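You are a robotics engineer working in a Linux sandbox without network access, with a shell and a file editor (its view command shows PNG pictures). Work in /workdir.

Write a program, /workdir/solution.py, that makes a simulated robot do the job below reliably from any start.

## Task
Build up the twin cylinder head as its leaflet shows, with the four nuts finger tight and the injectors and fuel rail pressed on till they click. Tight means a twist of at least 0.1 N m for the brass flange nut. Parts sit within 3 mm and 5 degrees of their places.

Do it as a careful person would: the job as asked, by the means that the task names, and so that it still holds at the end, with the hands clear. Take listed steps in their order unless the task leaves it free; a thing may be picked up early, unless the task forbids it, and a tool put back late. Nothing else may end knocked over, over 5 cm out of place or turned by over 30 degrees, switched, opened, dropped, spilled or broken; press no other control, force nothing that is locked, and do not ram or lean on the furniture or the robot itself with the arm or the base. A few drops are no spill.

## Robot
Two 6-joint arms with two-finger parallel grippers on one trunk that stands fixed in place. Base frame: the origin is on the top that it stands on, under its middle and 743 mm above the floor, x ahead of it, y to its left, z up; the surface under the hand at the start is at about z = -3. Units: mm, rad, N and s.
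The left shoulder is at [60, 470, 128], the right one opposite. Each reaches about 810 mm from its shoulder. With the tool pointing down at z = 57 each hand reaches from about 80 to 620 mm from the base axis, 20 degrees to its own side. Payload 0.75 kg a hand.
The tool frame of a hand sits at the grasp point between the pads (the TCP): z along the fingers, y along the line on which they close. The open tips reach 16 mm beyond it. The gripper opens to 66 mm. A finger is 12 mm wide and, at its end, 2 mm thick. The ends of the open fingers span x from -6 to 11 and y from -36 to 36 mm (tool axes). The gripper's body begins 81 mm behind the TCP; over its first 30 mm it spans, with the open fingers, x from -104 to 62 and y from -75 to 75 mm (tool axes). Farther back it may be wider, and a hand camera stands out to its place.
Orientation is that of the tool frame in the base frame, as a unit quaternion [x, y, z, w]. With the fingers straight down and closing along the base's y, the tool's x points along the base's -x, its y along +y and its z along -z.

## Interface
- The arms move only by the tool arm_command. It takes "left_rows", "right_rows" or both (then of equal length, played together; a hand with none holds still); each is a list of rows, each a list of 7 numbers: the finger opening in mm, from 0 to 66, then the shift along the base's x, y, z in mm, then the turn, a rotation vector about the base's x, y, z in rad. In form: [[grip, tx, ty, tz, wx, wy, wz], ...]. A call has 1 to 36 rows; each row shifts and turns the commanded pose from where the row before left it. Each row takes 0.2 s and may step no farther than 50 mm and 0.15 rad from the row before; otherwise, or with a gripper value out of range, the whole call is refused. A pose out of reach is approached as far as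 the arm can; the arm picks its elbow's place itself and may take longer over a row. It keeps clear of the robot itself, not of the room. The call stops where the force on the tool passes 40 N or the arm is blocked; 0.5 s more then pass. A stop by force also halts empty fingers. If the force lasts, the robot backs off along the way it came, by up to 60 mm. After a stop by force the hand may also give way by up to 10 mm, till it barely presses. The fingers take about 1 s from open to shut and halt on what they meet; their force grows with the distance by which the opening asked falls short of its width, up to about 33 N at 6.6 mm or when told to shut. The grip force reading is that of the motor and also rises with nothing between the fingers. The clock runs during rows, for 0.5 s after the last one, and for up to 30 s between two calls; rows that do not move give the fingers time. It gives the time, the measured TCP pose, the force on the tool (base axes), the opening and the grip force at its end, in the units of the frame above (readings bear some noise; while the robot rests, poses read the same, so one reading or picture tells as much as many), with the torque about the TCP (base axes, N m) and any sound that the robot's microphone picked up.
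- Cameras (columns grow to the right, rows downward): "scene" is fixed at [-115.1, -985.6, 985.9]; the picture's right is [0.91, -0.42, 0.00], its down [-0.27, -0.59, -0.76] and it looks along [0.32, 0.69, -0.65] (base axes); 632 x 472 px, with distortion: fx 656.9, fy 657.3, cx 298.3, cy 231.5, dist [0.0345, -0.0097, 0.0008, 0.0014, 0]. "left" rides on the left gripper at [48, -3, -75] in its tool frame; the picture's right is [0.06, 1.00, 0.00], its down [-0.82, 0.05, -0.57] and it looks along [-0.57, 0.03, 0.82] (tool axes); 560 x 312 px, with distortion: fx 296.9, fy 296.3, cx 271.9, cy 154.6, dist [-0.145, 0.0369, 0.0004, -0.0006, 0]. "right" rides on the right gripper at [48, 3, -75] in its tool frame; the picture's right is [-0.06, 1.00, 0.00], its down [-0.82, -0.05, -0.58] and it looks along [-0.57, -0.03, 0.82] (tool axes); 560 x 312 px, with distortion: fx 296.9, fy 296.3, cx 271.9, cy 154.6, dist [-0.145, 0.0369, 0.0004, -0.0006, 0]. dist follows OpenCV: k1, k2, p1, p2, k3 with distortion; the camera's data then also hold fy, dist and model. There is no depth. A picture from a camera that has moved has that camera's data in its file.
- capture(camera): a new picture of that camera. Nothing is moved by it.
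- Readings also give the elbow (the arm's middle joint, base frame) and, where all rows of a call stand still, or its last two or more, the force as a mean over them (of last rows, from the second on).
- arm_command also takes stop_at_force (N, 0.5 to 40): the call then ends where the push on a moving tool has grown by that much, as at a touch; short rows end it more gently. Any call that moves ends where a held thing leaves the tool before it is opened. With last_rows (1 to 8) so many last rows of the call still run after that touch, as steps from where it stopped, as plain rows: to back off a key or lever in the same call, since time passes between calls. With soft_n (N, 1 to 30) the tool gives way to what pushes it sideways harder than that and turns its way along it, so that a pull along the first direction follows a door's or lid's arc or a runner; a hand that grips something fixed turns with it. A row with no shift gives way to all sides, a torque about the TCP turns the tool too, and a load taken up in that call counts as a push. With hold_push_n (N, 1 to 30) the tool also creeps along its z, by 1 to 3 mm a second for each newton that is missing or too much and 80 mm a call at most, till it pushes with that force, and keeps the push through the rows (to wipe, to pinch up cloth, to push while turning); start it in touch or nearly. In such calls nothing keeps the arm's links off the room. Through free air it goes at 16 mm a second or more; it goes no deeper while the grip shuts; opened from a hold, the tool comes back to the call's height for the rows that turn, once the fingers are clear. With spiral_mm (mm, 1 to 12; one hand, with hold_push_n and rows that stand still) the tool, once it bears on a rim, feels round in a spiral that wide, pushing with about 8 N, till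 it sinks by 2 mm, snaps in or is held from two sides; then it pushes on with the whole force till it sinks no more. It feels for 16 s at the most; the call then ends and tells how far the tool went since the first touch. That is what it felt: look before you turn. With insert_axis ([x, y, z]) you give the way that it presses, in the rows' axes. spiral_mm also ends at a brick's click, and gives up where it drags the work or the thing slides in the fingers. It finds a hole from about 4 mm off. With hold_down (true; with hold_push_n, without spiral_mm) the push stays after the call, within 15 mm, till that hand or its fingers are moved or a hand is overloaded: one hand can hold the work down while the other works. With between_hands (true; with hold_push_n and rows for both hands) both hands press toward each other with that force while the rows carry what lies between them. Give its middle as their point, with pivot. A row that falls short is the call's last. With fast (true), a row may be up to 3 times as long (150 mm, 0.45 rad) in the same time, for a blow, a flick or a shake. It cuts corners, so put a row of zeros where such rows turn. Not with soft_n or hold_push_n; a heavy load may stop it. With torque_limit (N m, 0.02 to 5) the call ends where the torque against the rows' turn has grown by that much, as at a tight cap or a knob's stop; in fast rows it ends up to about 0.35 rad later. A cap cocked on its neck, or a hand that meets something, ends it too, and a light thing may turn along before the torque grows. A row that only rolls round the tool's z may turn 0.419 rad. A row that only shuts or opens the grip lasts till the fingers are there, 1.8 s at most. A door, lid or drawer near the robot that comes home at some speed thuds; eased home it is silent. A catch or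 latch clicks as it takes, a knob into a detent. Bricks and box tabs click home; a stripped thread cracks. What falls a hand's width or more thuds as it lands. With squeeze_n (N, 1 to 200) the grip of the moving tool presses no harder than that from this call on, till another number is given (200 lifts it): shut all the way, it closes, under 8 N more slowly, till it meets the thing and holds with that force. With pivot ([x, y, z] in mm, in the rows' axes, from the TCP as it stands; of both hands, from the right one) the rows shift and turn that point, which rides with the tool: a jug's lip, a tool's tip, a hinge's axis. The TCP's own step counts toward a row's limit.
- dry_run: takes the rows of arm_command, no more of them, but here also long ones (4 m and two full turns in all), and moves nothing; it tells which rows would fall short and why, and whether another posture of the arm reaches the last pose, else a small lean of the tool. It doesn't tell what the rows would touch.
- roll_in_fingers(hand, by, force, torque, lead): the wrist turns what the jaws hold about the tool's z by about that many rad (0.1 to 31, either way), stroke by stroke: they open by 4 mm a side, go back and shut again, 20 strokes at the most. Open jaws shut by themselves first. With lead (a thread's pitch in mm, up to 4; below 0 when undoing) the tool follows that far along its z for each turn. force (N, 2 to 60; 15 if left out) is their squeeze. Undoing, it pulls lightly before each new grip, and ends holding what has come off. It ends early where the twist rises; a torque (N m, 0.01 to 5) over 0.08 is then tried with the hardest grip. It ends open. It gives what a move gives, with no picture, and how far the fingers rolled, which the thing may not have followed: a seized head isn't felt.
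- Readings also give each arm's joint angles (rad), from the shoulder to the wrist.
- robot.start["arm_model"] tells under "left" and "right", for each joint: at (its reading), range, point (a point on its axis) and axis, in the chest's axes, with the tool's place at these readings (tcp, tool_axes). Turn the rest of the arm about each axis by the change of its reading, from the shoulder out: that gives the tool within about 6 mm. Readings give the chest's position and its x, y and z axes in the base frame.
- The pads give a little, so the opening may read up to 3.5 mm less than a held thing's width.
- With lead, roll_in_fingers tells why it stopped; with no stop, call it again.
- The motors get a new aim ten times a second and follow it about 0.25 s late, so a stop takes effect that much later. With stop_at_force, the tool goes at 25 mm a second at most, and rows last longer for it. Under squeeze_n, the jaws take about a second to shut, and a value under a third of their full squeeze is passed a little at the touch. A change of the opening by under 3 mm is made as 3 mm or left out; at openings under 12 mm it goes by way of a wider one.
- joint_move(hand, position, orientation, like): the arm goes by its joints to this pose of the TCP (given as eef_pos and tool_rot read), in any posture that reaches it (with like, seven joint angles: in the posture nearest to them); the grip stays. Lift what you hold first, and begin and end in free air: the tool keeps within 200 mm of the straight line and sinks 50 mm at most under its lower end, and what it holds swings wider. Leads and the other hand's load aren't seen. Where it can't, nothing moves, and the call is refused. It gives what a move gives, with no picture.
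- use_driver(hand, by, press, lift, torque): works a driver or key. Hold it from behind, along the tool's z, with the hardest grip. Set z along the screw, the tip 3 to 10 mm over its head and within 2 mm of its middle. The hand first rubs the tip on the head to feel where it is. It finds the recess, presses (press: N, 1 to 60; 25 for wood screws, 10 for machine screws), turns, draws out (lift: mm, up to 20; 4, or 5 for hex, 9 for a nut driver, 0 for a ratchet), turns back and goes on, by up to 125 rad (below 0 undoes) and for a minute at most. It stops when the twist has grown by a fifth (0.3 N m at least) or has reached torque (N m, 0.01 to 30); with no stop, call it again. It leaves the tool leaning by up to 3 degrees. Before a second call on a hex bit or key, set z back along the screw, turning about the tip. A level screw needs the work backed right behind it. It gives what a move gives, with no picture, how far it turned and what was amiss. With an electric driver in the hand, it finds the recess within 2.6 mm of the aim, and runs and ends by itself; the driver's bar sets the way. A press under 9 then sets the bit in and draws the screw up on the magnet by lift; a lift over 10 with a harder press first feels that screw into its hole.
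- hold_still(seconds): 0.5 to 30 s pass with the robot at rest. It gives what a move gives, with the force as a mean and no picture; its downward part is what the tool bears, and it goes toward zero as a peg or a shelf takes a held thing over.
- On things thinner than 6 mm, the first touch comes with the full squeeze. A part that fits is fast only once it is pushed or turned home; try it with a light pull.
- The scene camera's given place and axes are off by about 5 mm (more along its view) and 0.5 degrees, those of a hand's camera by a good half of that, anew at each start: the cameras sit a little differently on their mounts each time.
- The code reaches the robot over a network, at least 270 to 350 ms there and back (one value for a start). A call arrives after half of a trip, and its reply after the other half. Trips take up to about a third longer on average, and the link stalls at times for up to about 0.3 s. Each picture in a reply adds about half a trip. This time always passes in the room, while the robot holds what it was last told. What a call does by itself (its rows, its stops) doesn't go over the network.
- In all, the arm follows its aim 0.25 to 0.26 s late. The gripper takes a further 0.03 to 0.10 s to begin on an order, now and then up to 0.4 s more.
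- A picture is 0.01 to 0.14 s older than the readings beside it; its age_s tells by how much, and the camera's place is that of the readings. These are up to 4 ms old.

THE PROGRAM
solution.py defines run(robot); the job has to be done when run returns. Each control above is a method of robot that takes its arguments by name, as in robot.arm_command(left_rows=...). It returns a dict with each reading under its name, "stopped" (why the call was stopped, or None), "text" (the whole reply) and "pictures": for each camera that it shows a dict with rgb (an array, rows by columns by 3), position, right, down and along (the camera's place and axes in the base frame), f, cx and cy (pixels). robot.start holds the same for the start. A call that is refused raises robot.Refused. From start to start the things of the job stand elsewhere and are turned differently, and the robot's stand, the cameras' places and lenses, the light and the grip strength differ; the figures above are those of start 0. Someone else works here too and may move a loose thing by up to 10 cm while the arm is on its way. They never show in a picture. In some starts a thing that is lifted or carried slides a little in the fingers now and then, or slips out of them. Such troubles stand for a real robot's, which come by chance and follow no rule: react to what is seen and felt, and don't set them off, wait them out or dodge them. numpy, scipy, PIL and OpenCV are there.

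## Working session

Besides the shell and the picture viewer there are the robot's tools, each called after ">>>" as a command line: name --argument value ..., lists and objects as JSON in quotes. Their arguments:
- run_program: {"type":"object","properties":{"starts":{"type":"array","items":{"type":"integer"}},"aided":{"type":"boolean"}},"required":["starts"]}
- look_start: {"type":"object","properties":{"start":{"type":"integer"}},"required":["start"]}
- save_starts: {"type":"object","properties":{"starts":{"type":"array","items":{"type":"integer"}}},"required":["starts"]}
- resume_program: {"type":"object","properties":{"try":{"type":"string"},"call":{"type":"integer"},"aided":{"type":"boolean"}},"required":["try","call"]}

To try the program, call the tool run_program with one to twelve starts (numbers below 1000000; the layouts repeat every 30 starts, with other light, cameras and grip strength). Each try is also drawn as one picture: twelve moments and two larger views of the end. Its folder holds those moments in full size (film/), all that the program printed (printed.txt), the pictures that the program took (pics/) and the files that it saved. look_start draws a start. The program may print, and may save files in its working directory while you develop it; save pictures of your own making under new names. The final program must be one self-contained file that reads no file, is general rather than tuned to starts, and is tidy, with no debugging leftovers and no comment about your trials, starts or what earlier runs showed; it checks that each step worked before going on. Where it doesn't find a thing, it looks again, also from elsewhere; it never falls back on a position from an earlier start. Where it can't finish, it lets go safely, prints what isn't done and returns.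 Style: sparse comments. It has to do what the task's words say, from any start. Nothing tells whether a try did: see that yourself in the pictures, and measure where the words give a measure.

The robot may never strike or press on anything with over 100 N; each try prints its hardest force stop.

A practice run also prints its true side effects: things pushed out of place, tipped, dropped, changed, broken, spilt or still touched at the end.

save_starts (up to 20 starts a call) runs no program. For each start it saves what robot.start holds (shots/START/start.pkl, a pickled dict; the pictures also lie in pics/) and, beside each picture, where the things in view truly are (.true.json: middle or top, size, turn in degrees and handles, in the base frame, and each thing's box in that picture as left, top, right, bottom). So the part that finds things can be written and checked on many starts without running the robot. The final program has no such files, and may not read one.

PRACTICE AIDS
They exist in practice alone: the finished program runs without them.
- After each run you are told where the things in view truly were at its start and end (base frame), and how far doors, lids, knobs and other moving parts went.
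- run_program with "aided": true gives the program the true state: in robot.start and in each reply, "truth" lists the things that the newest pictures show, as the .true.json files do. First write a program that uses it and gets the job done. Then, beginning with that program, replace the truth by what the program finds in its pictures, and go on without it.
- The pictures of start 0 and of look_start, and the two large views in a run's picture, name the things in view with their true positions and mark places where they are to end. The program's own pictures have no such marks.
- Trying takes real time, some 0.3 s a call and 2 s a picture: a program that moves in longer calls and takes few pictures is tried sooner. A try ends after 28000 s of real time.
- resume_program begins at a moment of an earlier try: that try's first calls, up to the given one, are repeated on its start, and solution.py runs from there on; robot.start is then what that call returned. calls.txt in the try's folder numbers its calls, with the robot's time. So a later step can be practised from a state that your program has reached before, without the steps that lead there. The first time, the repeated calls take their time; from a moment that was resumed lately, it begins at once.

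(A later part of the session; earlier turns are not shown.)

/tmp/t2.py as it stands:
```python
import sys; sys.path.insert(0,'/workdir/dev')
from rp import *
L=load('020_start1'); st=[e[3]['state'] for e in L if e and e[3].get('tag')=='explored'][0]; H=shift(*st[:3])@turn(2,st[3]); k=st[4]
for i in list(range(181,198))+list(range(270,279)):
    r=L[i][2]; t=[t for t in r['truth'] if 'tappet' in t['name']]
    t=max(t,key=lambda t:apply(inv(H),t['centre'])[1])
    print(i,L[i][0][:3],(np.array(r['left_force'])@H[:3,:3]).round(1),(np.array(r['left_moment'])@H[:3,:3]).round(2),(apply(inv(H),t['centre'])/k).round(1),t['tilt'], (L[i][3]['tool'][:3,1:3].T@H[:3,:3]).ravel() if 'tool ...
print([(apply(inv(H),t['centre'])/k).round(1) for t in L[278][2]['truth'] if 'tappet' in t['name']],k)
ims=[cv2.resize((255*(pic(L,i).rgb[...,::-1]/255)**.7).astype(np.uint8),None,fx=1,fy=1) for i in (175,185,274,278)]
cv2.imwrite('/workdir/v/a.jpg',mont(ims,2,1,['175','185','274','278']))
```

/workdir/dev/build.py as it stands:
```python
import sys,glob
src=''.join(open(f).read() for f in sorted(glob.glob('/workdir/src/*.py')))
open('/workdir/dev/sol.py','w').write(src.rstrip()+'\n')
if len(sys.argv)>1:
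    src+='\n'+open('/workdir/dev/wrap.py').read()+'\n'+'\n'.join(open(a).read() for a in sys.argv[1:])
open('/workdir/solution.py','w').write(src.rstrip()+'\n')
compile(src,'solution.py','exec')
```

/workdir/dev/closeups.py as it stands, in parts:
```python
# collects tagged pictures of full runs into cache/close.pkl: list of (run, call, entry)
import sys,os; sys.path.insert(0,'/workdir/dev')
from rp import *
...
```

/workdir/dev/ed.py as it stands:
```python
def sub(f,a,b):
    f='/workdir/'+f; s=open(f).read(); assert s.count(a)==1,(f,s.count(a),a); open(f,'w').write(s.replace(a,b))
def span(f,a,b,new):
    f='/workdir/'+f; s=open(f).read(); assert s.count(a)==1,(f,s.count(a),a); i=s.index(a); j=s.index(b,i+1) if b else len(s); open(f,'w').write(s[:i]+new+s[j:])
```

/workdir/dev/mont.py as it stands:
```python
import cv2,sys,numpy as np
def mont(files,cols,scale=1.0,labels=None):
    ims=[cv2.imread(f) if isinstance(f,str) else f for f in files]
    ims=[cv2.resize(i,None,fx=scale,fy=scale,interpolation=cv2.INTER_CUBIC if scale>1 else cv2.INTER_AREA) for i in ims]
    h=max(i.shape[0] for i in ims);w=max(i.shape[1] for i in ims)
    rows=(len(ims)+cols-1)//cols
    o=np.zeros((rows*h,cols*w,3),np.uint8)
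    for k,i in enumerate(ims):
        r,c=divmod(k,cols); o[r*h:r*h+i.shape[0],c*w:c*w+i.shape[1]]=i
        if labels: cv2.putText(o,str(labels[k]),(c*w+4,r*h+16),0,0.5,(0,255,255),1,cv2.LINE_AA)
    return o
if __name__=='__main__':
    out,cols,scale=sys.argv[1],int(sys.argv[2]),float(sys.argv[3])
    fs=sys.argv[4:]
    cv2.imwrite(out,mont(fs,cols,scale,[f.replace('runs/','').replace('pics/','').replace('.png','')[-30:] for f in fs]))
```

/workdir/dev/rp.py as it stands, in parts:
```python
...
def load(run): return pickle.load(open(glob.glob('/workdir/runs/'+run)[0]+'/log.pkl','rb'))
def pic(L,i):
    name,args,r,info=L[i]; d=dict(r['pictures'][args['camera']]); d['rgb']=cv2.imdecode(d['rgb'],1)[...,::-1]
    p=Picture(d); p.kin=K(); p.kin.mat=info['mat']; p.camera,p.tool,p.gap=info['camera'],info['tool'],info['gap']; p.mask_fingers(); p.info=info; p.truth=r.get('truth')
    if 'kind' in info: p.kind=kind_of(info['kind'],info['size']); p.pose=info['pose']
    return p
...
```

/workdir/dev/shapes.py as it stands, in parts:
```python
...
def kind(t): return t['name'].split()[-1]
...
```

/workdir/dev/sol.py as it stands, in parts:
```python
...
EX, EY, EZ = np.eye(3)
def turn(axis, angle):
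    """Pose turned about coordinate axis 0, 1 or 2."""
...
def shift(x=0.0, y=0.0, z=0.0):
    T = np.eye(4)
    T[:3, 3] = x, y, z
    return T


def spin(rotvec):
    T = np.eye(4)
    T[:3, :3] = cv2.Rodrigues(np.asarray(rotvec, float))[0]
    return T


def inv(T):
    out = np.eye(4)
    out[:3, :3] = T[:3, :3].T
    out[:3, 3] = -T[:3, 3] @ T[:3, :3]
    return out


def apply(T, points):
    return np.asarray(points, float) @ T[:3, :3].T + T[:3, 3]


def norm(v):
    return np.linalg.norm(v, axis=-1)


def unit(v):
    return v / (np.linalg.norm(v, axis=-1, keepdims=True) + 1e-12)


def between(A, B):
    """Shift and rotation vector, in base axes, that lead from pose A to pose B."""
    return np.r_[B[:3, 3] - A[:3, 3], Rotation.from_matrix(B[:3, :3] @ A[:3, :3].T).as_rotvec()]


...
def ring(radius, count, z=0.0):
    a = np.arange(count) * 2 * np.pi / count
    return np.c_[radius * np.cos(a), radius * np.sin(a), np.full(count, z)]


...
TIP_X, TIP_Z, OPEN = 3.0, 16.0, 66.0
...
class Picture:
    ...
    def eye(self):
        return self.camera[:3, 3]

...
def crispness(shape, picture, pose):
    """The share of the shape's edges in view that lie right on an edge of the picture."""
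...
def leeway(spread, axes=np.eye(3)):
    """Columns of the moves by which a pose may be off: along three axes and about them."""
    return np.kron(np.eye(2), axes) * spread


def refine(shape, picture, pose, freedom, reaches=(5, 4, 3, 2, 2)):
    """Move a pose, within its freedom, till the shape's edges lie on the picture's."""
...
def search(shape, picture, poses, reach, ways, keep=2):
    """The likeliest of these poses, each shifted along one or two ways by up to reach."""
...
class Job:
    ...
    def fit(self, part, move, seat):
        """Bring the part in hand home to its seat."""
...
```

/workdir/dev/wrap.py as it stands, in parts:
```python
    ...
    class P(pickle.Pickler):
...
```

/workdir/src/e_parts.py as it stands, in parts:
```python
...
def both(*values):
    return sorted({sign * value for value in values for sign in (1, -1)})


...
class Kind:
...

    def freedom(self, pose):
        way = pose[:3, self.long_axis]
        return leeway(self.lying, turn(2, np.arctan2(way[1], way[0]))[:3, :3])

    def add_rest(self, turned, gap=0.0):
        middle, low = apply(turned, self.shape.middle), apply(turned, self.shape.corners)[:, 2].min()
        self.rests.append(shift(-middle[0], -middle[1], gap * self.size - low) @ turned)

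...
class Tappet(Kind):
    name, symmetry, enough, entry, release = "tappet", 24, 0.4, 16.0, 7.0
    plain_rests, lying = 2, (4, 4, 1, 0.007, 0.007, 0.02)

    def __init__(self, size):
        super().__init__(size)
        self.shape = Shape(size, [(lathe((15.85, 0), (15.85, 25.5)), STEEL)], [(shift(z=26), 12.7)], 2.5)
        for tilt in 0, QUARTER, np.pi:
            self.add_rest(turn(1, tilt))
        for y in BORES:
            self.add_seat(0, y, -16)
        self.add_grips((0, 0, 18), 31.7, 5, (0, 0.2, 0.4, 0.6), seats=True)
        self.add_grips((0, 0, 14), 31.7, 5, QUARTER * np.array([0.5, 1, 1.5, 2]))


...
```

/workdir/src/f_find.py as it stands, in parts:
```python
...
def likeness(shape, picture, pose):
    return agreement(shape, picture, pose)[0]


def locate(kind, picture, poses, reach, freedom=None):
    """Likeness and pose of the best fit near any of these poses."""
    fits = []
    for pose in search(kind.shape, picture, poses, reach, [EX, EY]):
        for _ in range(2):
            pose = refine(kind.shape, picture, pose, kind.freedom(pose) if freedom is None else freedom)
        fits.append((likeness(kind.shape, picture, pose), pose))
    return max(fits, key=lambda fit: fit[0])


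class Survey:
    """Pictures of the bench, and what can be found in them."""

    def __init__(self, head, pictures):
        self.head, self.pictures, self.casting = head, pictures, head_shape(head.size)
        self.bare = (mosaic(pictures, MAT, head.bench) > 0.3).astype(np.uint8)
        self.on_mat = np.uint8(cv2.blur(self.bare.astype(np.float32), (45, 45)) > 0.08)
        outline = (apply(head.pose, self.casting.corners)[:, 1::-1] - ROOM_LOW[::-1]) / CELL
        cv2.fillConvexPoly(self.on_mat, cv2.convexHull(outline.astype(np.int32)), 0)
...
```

View /workdir/v/a.jpg

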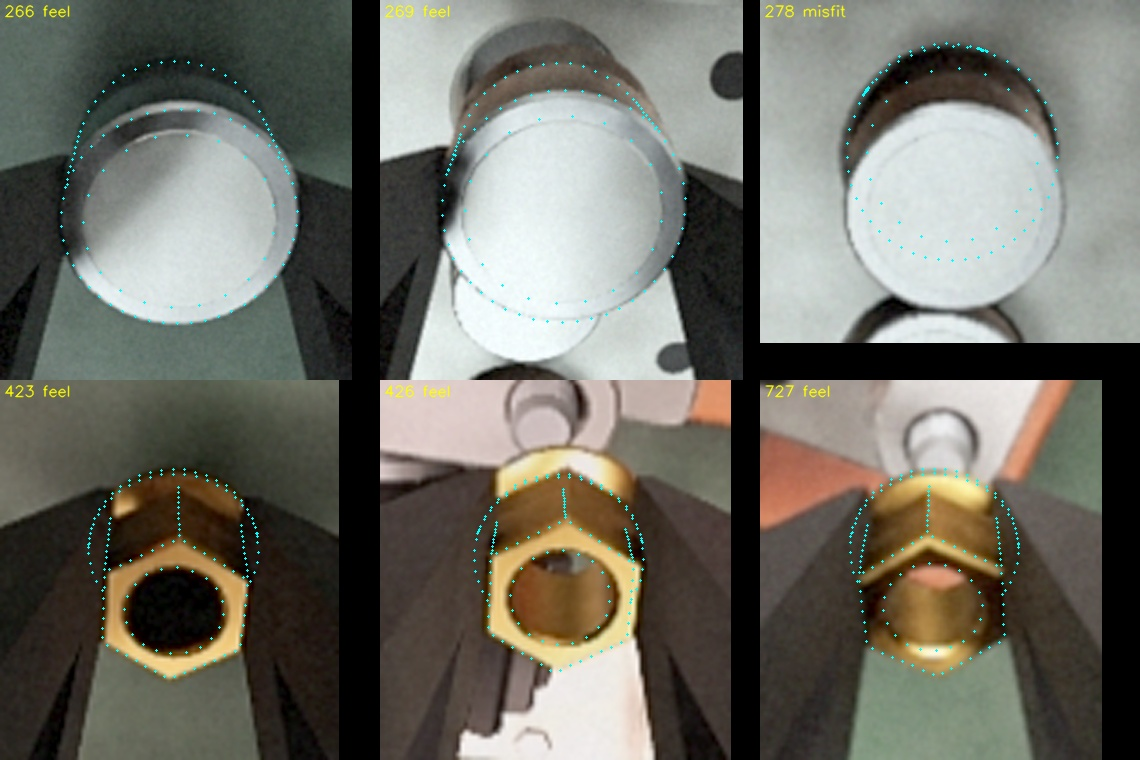

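```bash
cd /workdir && sed -i "s/^    t=max(t,key/    if L[i][0]=='capture': continue\n    t=max(t,key/" /tmp/t2.py && python3 /tmp/t2.py
```

```text
181 arm [-1.   1.8 -2. ] [-0.05 -0.09  0.02] [-2.7 58.7 19.5] 1 
182 arm [ 0.  -0.2 15.5] [-0.05  0.11 -0.01] [-1.5 57.8 11.9] 1 
184 arm [ 0.1  1.2 16.1] [-0.1   0.17  0.01] [-1.5 57.8 11.9] 1 
186 arm [-1.3  0.4  8.9] [ 0.04  0.08 -0.05] [-1.5 57.8 11.9] 2 
188 arm [-0.5  0.5 -3.8] [-0.06 -0.09  0.  ] [-1.7 58.8 19.5] 1 
190 arm [ 4.7 -4.7 -0.9] [0.09 0.07 0.  ] [-1.7 58.8 19.5] 2 
191 arm [ 4.6 -4.5 -0.2] [0.07 0.1  0.03] [-0.7 60.  18.4] 2 
192 arm [-3.6  4.5  6.1] [-0.14 -0.05 -0.03] [-1.8 59.9 10.9] 2 
194 arm [-4.5  6.5 13.8] [-0.02  0.08  0.  ] [-1.9 61.  10.9] 5 
196 arm [-3.   5.  16.9] [-0.02  0.12 -0.04] [-1.9 61.   9.8] 5 
270 arm [-4.8  5.2 -1.9] [-0.08 -0.03  0.02] [-1.3 64.3 20.5] 7 
271 arm [ 0.3 -0.7  1.1] [ 0.08  0.09 -0.02] [-1.1 63.2 20.5] 7 
272 arm [ 1.1 -1.5  1.6] [0.07 0.08 0.03] [-1.1 63.2 19.5] 7 
273 arm [ 1.1 -3.1  4. ] [ 0.05  0.07 -0.02] [-1.9 61.   8.7] 6 
275 arm [ 1.7 -0.7  0.9] [0.02 0.03 0.  ] [-1.8 59.9  6.6] 14 
276 arm [ 0.2  1.3 -2.8] [-0.1  -0.07 -0.01] [-1.8 59.9  6.6] 14 
277 arm [-0.1  2.2 -2.8] [-0.08 -0.09  0.02] [-1.8 59.9  6.6] 14 
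[array([ -1. , -57.9,  -2. ]), array([-1.5, 23.2, -2. ]), array([-1.8, 59.9,  6.6]), array([ -1.6, -19. ,  -2. ])] 0.9317521449715194
```

View /workdir/v/a.jpg

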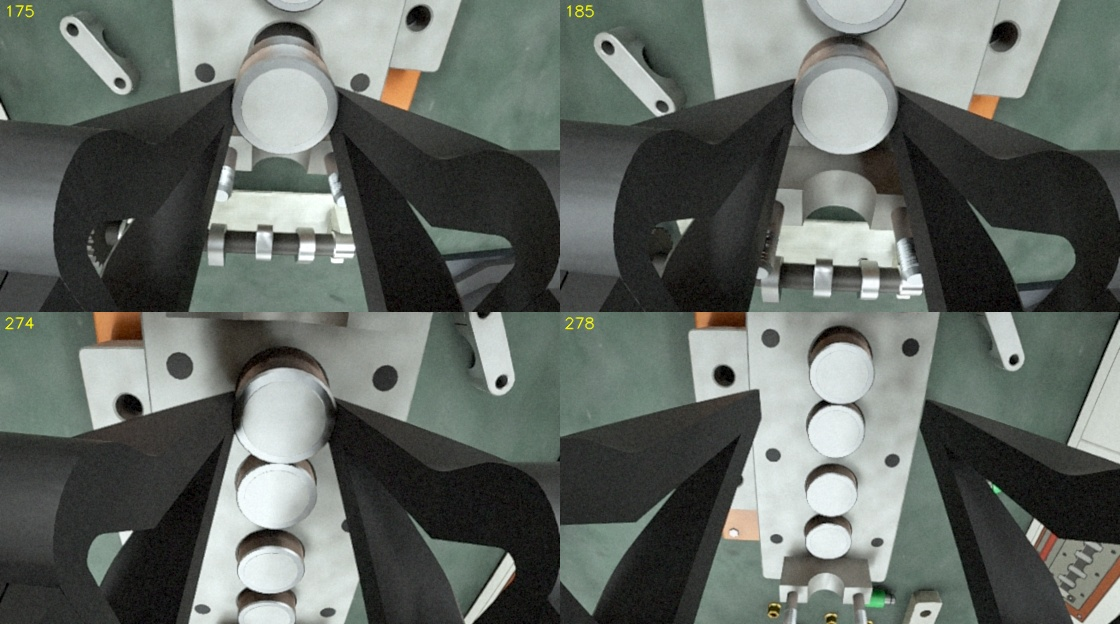

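```bash
cd /workdir && cat > /tmp/ed1.py <<'E'
import sys; sys.path.insert(0,'/workdir/dev')
from ed import *
F='src/f_find.py'
span(F,'def locate(','class Survey','''def locate(kind, picture, poses, reach, spread=None, keep=2):
    """Likeness and pose of the best fit near any of these poses."""
    fits = []
    for pose in search(kind.shape, picture, poses, reach, [EX, EY], keep):
        for _ in range(2):
            pose = refine(kind.shape, picture, pose, kind.freedom(pose, spread))
        fits.append((likeness(kind.shape, picture, pose), pose))
    return max(fits, key=lambda fit: fit[0])


def locate_seated(kind, picture, seat):
    """The same for a part on or over its seat, square or cocked."""
    middle, tilt = shift(*kind.shape.middle), 4 / kind.shape.radius
    cocked = [np.eye(4)] + [middle @ spin(way) @ inv(middle) for way in ring(tilt, 6 if tilt > 0.15 else 4)]
    poses = [shift(z=z) @ seat @ T for z in np.arange(0, kind.entry + 3, 2.0) for T in cocked[:7 if z > 3 else 1]]
    return locate(kind, picture, poses, 1.5, (0.6, 0.6, 2, max(kind.lying[3], 0.03), 0.03, 0.05), 4)


def locate_gripped(shape, picture, pose):
    """The pose of a part on which the fingers have just closed."""
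    axes = picture.tool[:3, :3]
    along = unit(np.cross(axes[:, 1], EZ))
    freedom = np.c_[leeway((.25, .5, .25, .03, .005, .02), axes), np.r_[1.5 * along, 0, 0, 0]]
    fits = [refine(shape, picture, shift(*distance * along) @ pose, freedom) for distance in (0, -1.5, 1.5)]
    return fits[np.argmax([crispness(shape, picture, fit) for fit in fits] * np.array([1.1, 1, 1]))]


def locate_held(shape, picture, pose, sag):
    """The same pose again, unless the part has plainly slid (down, or along sag in tool axes) or pivoted."""
    axes, tip = picture.tool[:3, :3], picture.tool @ shift(TIP_X, 0, TIP_Z - 4)
    tight = leeway((.25, .25, .25, .005, .005, .005), axes)
    ways = np.array([sag, -axes[2]]) * [1, 0, 1] @ axes.T
    pivot = np.r_[np.cross(axes[:, 1], apply(pose, shape.middle) - tip[:3, 3]), axes[:, 1]]
    freedom = np.c_[tight, 2 * np.c_[ways, 0 * ways].T, 0.03 * pivot]
    poses = [tip @ turn(1, arc / max(shape.radius, 30)) @ inv(tip) @ pose for arc in both(0, 2, 4, 7)]
    fits = [refine(shape, picture, start, freedom) for start in search(shape, picture, poses, 10, ways, 3) + [pose]]
    merits = [crispness(shape, picture, fit) - 0.4 * norm(between(pose, fit)[3:]) for fit in fits]
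    unmoved = crispness(shape, picture, refine(shape, picture, pose, tight, (2, 2)))
    return fits[np.argmax(merits)] if max(merits) > unmoved + 0.12 else pose


''')
F='src/e_parts.py'
span(F,'    def freedom(self, pose):','    def add_rest','''    def freedom(self, pose, spread=None):
        way = pose[:3, self.long_axis]
        return leeway(spread or self.lying, turn(2, np.arctan2(way[1], way[0]))[:3, :3])

''')
sub(F,'"tappet", 24, 0.4, 16.0, 7.0','"tappet", 24, 0.4, 16.0, 5.5')
E
python3 /tmp/ed1.py && python3 dev/build.py && cat dev/closeups.py && cat > dev/tmis.py <<'E'
import sys; sys.path.insert(0,'/workdir/dev')
from rp import *
import time
for run in sorted(glob.glob('/workdir/runs/'+sys.argv[1])):
    L=load(run.split('/')[-1]); st=[e[3]['state'] for e in L if e and e[3].get('tag')=='explored'][0]
    H=shift(*st[:3])@turn(2,st[3]); out=[]
    for i,e in enumerate(L):
        if e and e[3].get('tag')=='misfit' and e[3]['kind']!='Nut':
            p=pic(L,i); k=p.kind
            seat=min([H@s@t for s in k.seats for t in k.twins],key=lambda s:norm(between(s,p.pose)*[1,1,1,30,30,30]))
            sc,T=locate_seated(k,p,seat); m=shift(*k.shape.middle); d=between(seat@m,T@m)
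            tr=min([t for t in p.truth if t['name'].endswith(k.name)],key=lambda t:norm(t['centre']-T[:3,3]))
            out.append(f"{i}{k.name[:3]} {sc:.2f}/{crispness(k.shape,p,T):.2f} xy{norm(d[:2]):.1f} z{d[2]:.1f}({tr['centre'][2]-(seat@m)[2,3]:.0f}) t{np.degrees(norm(d[3:5])):.0f}({tr['tilt']})")
    print(run[-11:],' | '.join(out))
E
python3 dev/tmis.py '02[01]_*'
```

```text
# collects tagged pictures of full runs into cache/close.pkl: list of (run, call, entry)
import sys,os; sys.path.insert(0,'/workdir/dev')
from rp import *
def closeups():
    return [(r,i,e) for f in sorted(glob.glob('/workdir/cache/close/*.pkl')) for r,i,e in pickle.load(open(f,'rb'))]
if __name__=='__main__':
    os.makedirs('/workdir/cache/close',exist_ok=True)
    for d in sorted(sum([glob.glob('/workdir/runs/'+a) for a in sys.argv[1:]],[])):
        r=os.path.basename(d); L=load(r); out=[]; last=None; n=0
        for i,e in enumerate(L):
            if e and 'kind' in e[3]:
                n=n+1 if (e[3]['tag'],e[3]['kind'])==last else 0; last=(e[3]['tag'],e[3]['kind']); e[3]['n']=n
                if n<4: out.append((r,i,e))
        pickle.dump(out,open(f'/workdir/cache/close/{r}.pkl','wb')); print(r,len(out))
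/020_start1 109tap 0.81/0.89 xy0.5 z-0.9(1) t1(0) | 129tap 0.75/0.84 xy1.0 z1.4(1) t0(0) | 163tap 0.59/0.65 xy1.1 z7.2(1) t12(0) | 278tap 0.43/0.54 xy1.5 z16.0(9) t0(14) | 588cam 0.28/0.54 xy0.2 z7.2(5) t5(5) | 675cam 0.22/0.50 xy0.1 z6.0(5) t1(4)
020_start12 122tap 0.60/0.67 xy0.8 z-1.3(0) t0(0) | 145tap 0.80/0.89 xy0.5 z-2.0(0) t1(0) | 165tap 0.62/0.72 xy0.3 z0.3(0) t0(0) | 187tap 0.48/0.58 xy0.2 z1.1(0) t1(0) | 214cam 0.50/0.72 xy0.4 z-2.0(-1) t14(19) | 262cap 0.65/0.74 xy0.4 z-0.6(-1) t1(0) | 292cap 0.58/0.63 xy0.1 z0.6(-1) t0(0) | 800inj 0.60/0.75 xy0.3 z1.4(-0) t0(0) | 869inj 0.61/0.69 xy0.3 z0.2(-0) t0(0) | 1075fue 0.66/0.71 xy0.1 z2.8(2) t3(0) | 1100fue 0.57/0.79 xy0.5 z1.4(2) t1(0)
020_start17 105tap 0.53/0.62 xy0.7 z0.1(1) t1(0) | 132tap 0.86/0.91 xy0.5 z-2.2(1) t0(0) | 156tap 0.47/0.50 xy0.7 z-0.2(1) t0(0) | 173tap 0.85/0.88 xy0.6 z-0.3(1) t1(0) | 211cam 0.56/0.77 xy0.5 z0.5(-2) t5(6) | 238cap 0.74/0.82 xy1.0 z-1.3(-1) t0(0) | 264cap 0.61/0.68 xy1.3 z1.2(-1) t0(0) | 664inj 0.60/0.74 xy0.3 z1.2(-0) t1(0) | 736inj 0.65/0.75 xy0.3 z0.4(-0) t0(0) | 793fue 0.69/0.79 xy0.0 z2.5(2) t1(0) | 817fue 0.72/0.67 xy0.3 z1.0(1) t0(0)
/020_start2 103tap 0.82/0.92 xy0.7 z-1.3(2) t0(0) | 124tap 0.80/0.87 xy1.0 z-0.1(2) t1(0) | 146tap 0.74/0.85 xy1.1 z-0.0(2) t1(0) | 166tap 0.70/0.78 xy0.2 z-0.7(2) t0(0) | 192cam 0.38/0.68 xy0.5 z1.3(-0) t2(3) | 234cap 0.70/0.78 xy0.2 z-0.7(-0) t0(0) | 264cap 0.56/0.74 xy0.1 z-0.5(-0) t0(0) | 714inj 0.64/0.80 xy0.5 z1.0(1) t0(0) | 804inj 0.72/0.79 xy0.2 z1.5(1) t0(0) | 1001fue 0.61/0.69 xy0.2 z2.3(4) t2(0) | 1025fue 0.63/0.73 xy0.6 z1.3(2) t0(0)
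020_start29 101tap 0.47/0.49 xy1.4 z0.3(-0) t1(0) | 127tap 0.48/0.52 xy0.9 z-0.1(-0) t0(0) | 156tap 0.65/0.72 xy0.1 z-2.0(-0) t0(0) | 270tap 0.58/0.70 xy1.2 z0.5(-0) t1(0)
/020_start5 124tap 0.67/0.74 xy0.2 z-2.2(-0) t0(0) | 149tap 0.61/0.70 xy0.4 z1.9(-0) t1(0) | 175tap 0.59/0.69 xy1.1 z-1.3(-0) t0(0) | 216tap 0.71/0.79 xy0.5 z-0.1(-0) t2(0)
021_start12 120tap 0.60/0.76 xy1.1 z-0.8(1) t0(0) | 146tap 0.76/0.89 xy0.4 z-1.7(1) t1(0) | 167tap 0.67/0.80 xy1.3 z-1.6(1) t1(0) | 189tap 0.54/0.57 xy1.8 z6.5(1) t11(0) | 217cam 0.43/0.78 xy0.5 z-1.1(-1) t0(1) | 263cap 0.66/0.76 xy0.3 z-1.4(-1) t0(0) | 290cap 0.59/0.69 xy0.3 z-0.6(-1) t0(0) | 899inj 0.62/0.75 xy0.2 z2.2(0) t1(0) | 970inj 0.59/0.69 xy0.1 z1.4(0) t1(0) | 1171fue 0.70/0.78 xy0.7 z2.4(2) t1(0) | 1195fue 0.56/0.77 xy0.1 z1.5(1) t1(0)
021_start17 108tap 0.52/0.58 xy0.7 z0.3(1) t1(0) | 130tap 0.84/0.89 xy0.3 z-2.0(1) t1(0) | 152tap 0.48/0.53 xy0.8 z-0.2(1) t0(0) | 266tap 0.55/0.60 xy0.1 z-0.7(1) t0(0) | 295cam 0.56/0.79 xy0.1 z-1.1(-2) t12(15) | 331cap 0.68/0.77 xy0.4 z-1.2(-0) t0(0) | 357cap 0.66/0.71 xy1.4 z3.0(-0) t7(0) | 770inj 0.55/0.78 xy0.4 z1.1(-0) t1(0) | 852inj 0.67/0.76 xy0.1 z1.1(-0) t0(0)
```

```bash
cd /workdir && cat > /tmp/t3.py <<'E'
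import sys; sys.path.insert(0,'/workdir/dev')
from rp import *
for run in sorted(glob.glob('/workdir/runs/0[12]*/dev.txt')):
    run=run.split('/')[-2]
    if run<'019': continue
    L=load(run); idx=[i for i,e in enumerate(L) if e and e[3].get('kind')=='Camshaft']
    if not idx: continue
    out=[]; last=None
    for i in list(range(idx[0],len(L))):
        tr=[t for t in L[i][2].get('truth') or [] if t['name']=='camshaft']
        tag=L[i][3].get('tag','') if i in idx[:9] else ''
        if tr and (tag or tr[0]['tilt']!=last) and len(out)<24:
            last=tr[0]['tilt']; mine=''
            if tag: P=L[i][3]['pose']; mine=f'({tag[0]}{np.degrees(np.arcsin(P[2,1])):.0f},{np.degrees(np.arcsin(P[2,0])):.0f})'
            out.append(f'{i}:{last}{mine}')
    print(run,*out)
E
python3 /tmp/t3.py; grep -h -A1 "install camshaft" runs/02[01]*/dev.txt | grep plan
```

```text
019_start2 195:11(s9,-6) 197:11(s10,-6) 205:11(f10,-7) 206:10 207:1 208:1(f0,0) 209:0 213:1 214:1(f-0,0) 216:1(f1,1) 218:8 220:8(m-0,1)
020_start1 280:0(s0,0) 282:0(s0,-0) 285:0(f0,0) 286:2 287:1 288:1(f-1,-1) 290:0 292:1 295:1(f0,0) 297:1(f1,0) 298:2 299:2(f1,-1) 300:3 301:3(f1,-3) 302:4 303:4(f2,-3) 306:5 308:1 309:0 310:1 314:2 316:3 320:5 322:1
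020_start12 190:9(s-6,-5) 192:9(s-8,-5) 196:10 197:10(f-8,-5) 198:12 199:1 200:1(f0,-0) 206:1(f-0,-0) 208:1(f-1,-0) 210:1(f-1,0) 211:0 212:19 214:19(m-0,0)
020_start17 175:0(s0,-0) 177:0(s-1,0) 181:0(f-0,0) 182:1 183:2 184:2(f0,-2) 185:1 189:1(f0,0) 190:3 191:3(f1,-3) 193:3(f1,-3) 195:3(f1,-3) 196:2 197:2(f0,-2) 198:1 201:0 208:2 209:6
020_start2 168:11(s11,-7) 170:11(s10,-6) 176:11(f10,-6) 178:1 179:1(f1,-0) 184:1(f1,-0) 186:1(f1,-0) 188:1(f1,-0) 189:3 192:3(m0,1)
020_start29 273:9(s-4,-4) 275:9(s-5,-4) 277:10 278:11 280:10 285:10(s-7,-4) 287:10(s-8,-4) 296:10(s-8,-5) 313:10(s-5,-4) 315:10(s-8,-4)
020_start5 219:13(s-12,-5) 221:13(s-13,-5) 226:13(f-13,-5) 227:11 228:10 230:8 231:7 233:9 238:9(s-8,-5) 240:9(s-7,-5) 245:9(f-7,-5) 246:6 247:4 248:3 249:6 250:10 251:7 252:8 253:9 257:9(s-8,-5) 259:9(s-7,-5) 264:8 265:8(f-7,-5) 267:1
021_start12 191:9(s-8,-4) 193:9(s-8,-5) 197:8 198:8(f-8,-4) 199:11 200:2 201:2(f1,0) 202:1 209:1(f0,0) 211:1(f-0,1) 213:1(f0,1) 217:1(m0,0)
021_start17 268:0(s0,-0) 270:0(s0,0) 274:0(f0,0) 275:2 276:3 277:3(f0,-2) 278:1 279:0 280:1 281:1(f-0,-0) 283:1(f-0,-0) 285:1(f-0,-0) 287:1(f-0,-0) 289:1(f-0,-0) 292:0 293:15
[278 t=493 r=448] plan left cost 4 grip 9 from [391.2 266.8 28.0] SEAT
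[187 t=374 r=331] plan left cost 2 grip 9 from [527.0 342.9 17.6] SEAT
[173 t=335 r=311] plan left cost 4 grip 9 from [346.7 166.4 35.4] SEAT
[166 t=309 r=278] plan left cost 4 grip 3 from [433.2 171.3 13.5] SEAT
[270 t=469 r=429] plan left cost 8 grip 7 from [282.1 56.8 15.2] SEAT
[216 t=414 r=379] plan left cost 8 grip 10 from [489.3 184.4 21.8] SEAT
[189 t=375 r=269] plan left cost 2 grip 8 from [527.0 342.3 18.1] SEAT
[266 t=461 r=348] plan left cost 4 grip 9 from [346.7 166.1 35.8] SEAT
```

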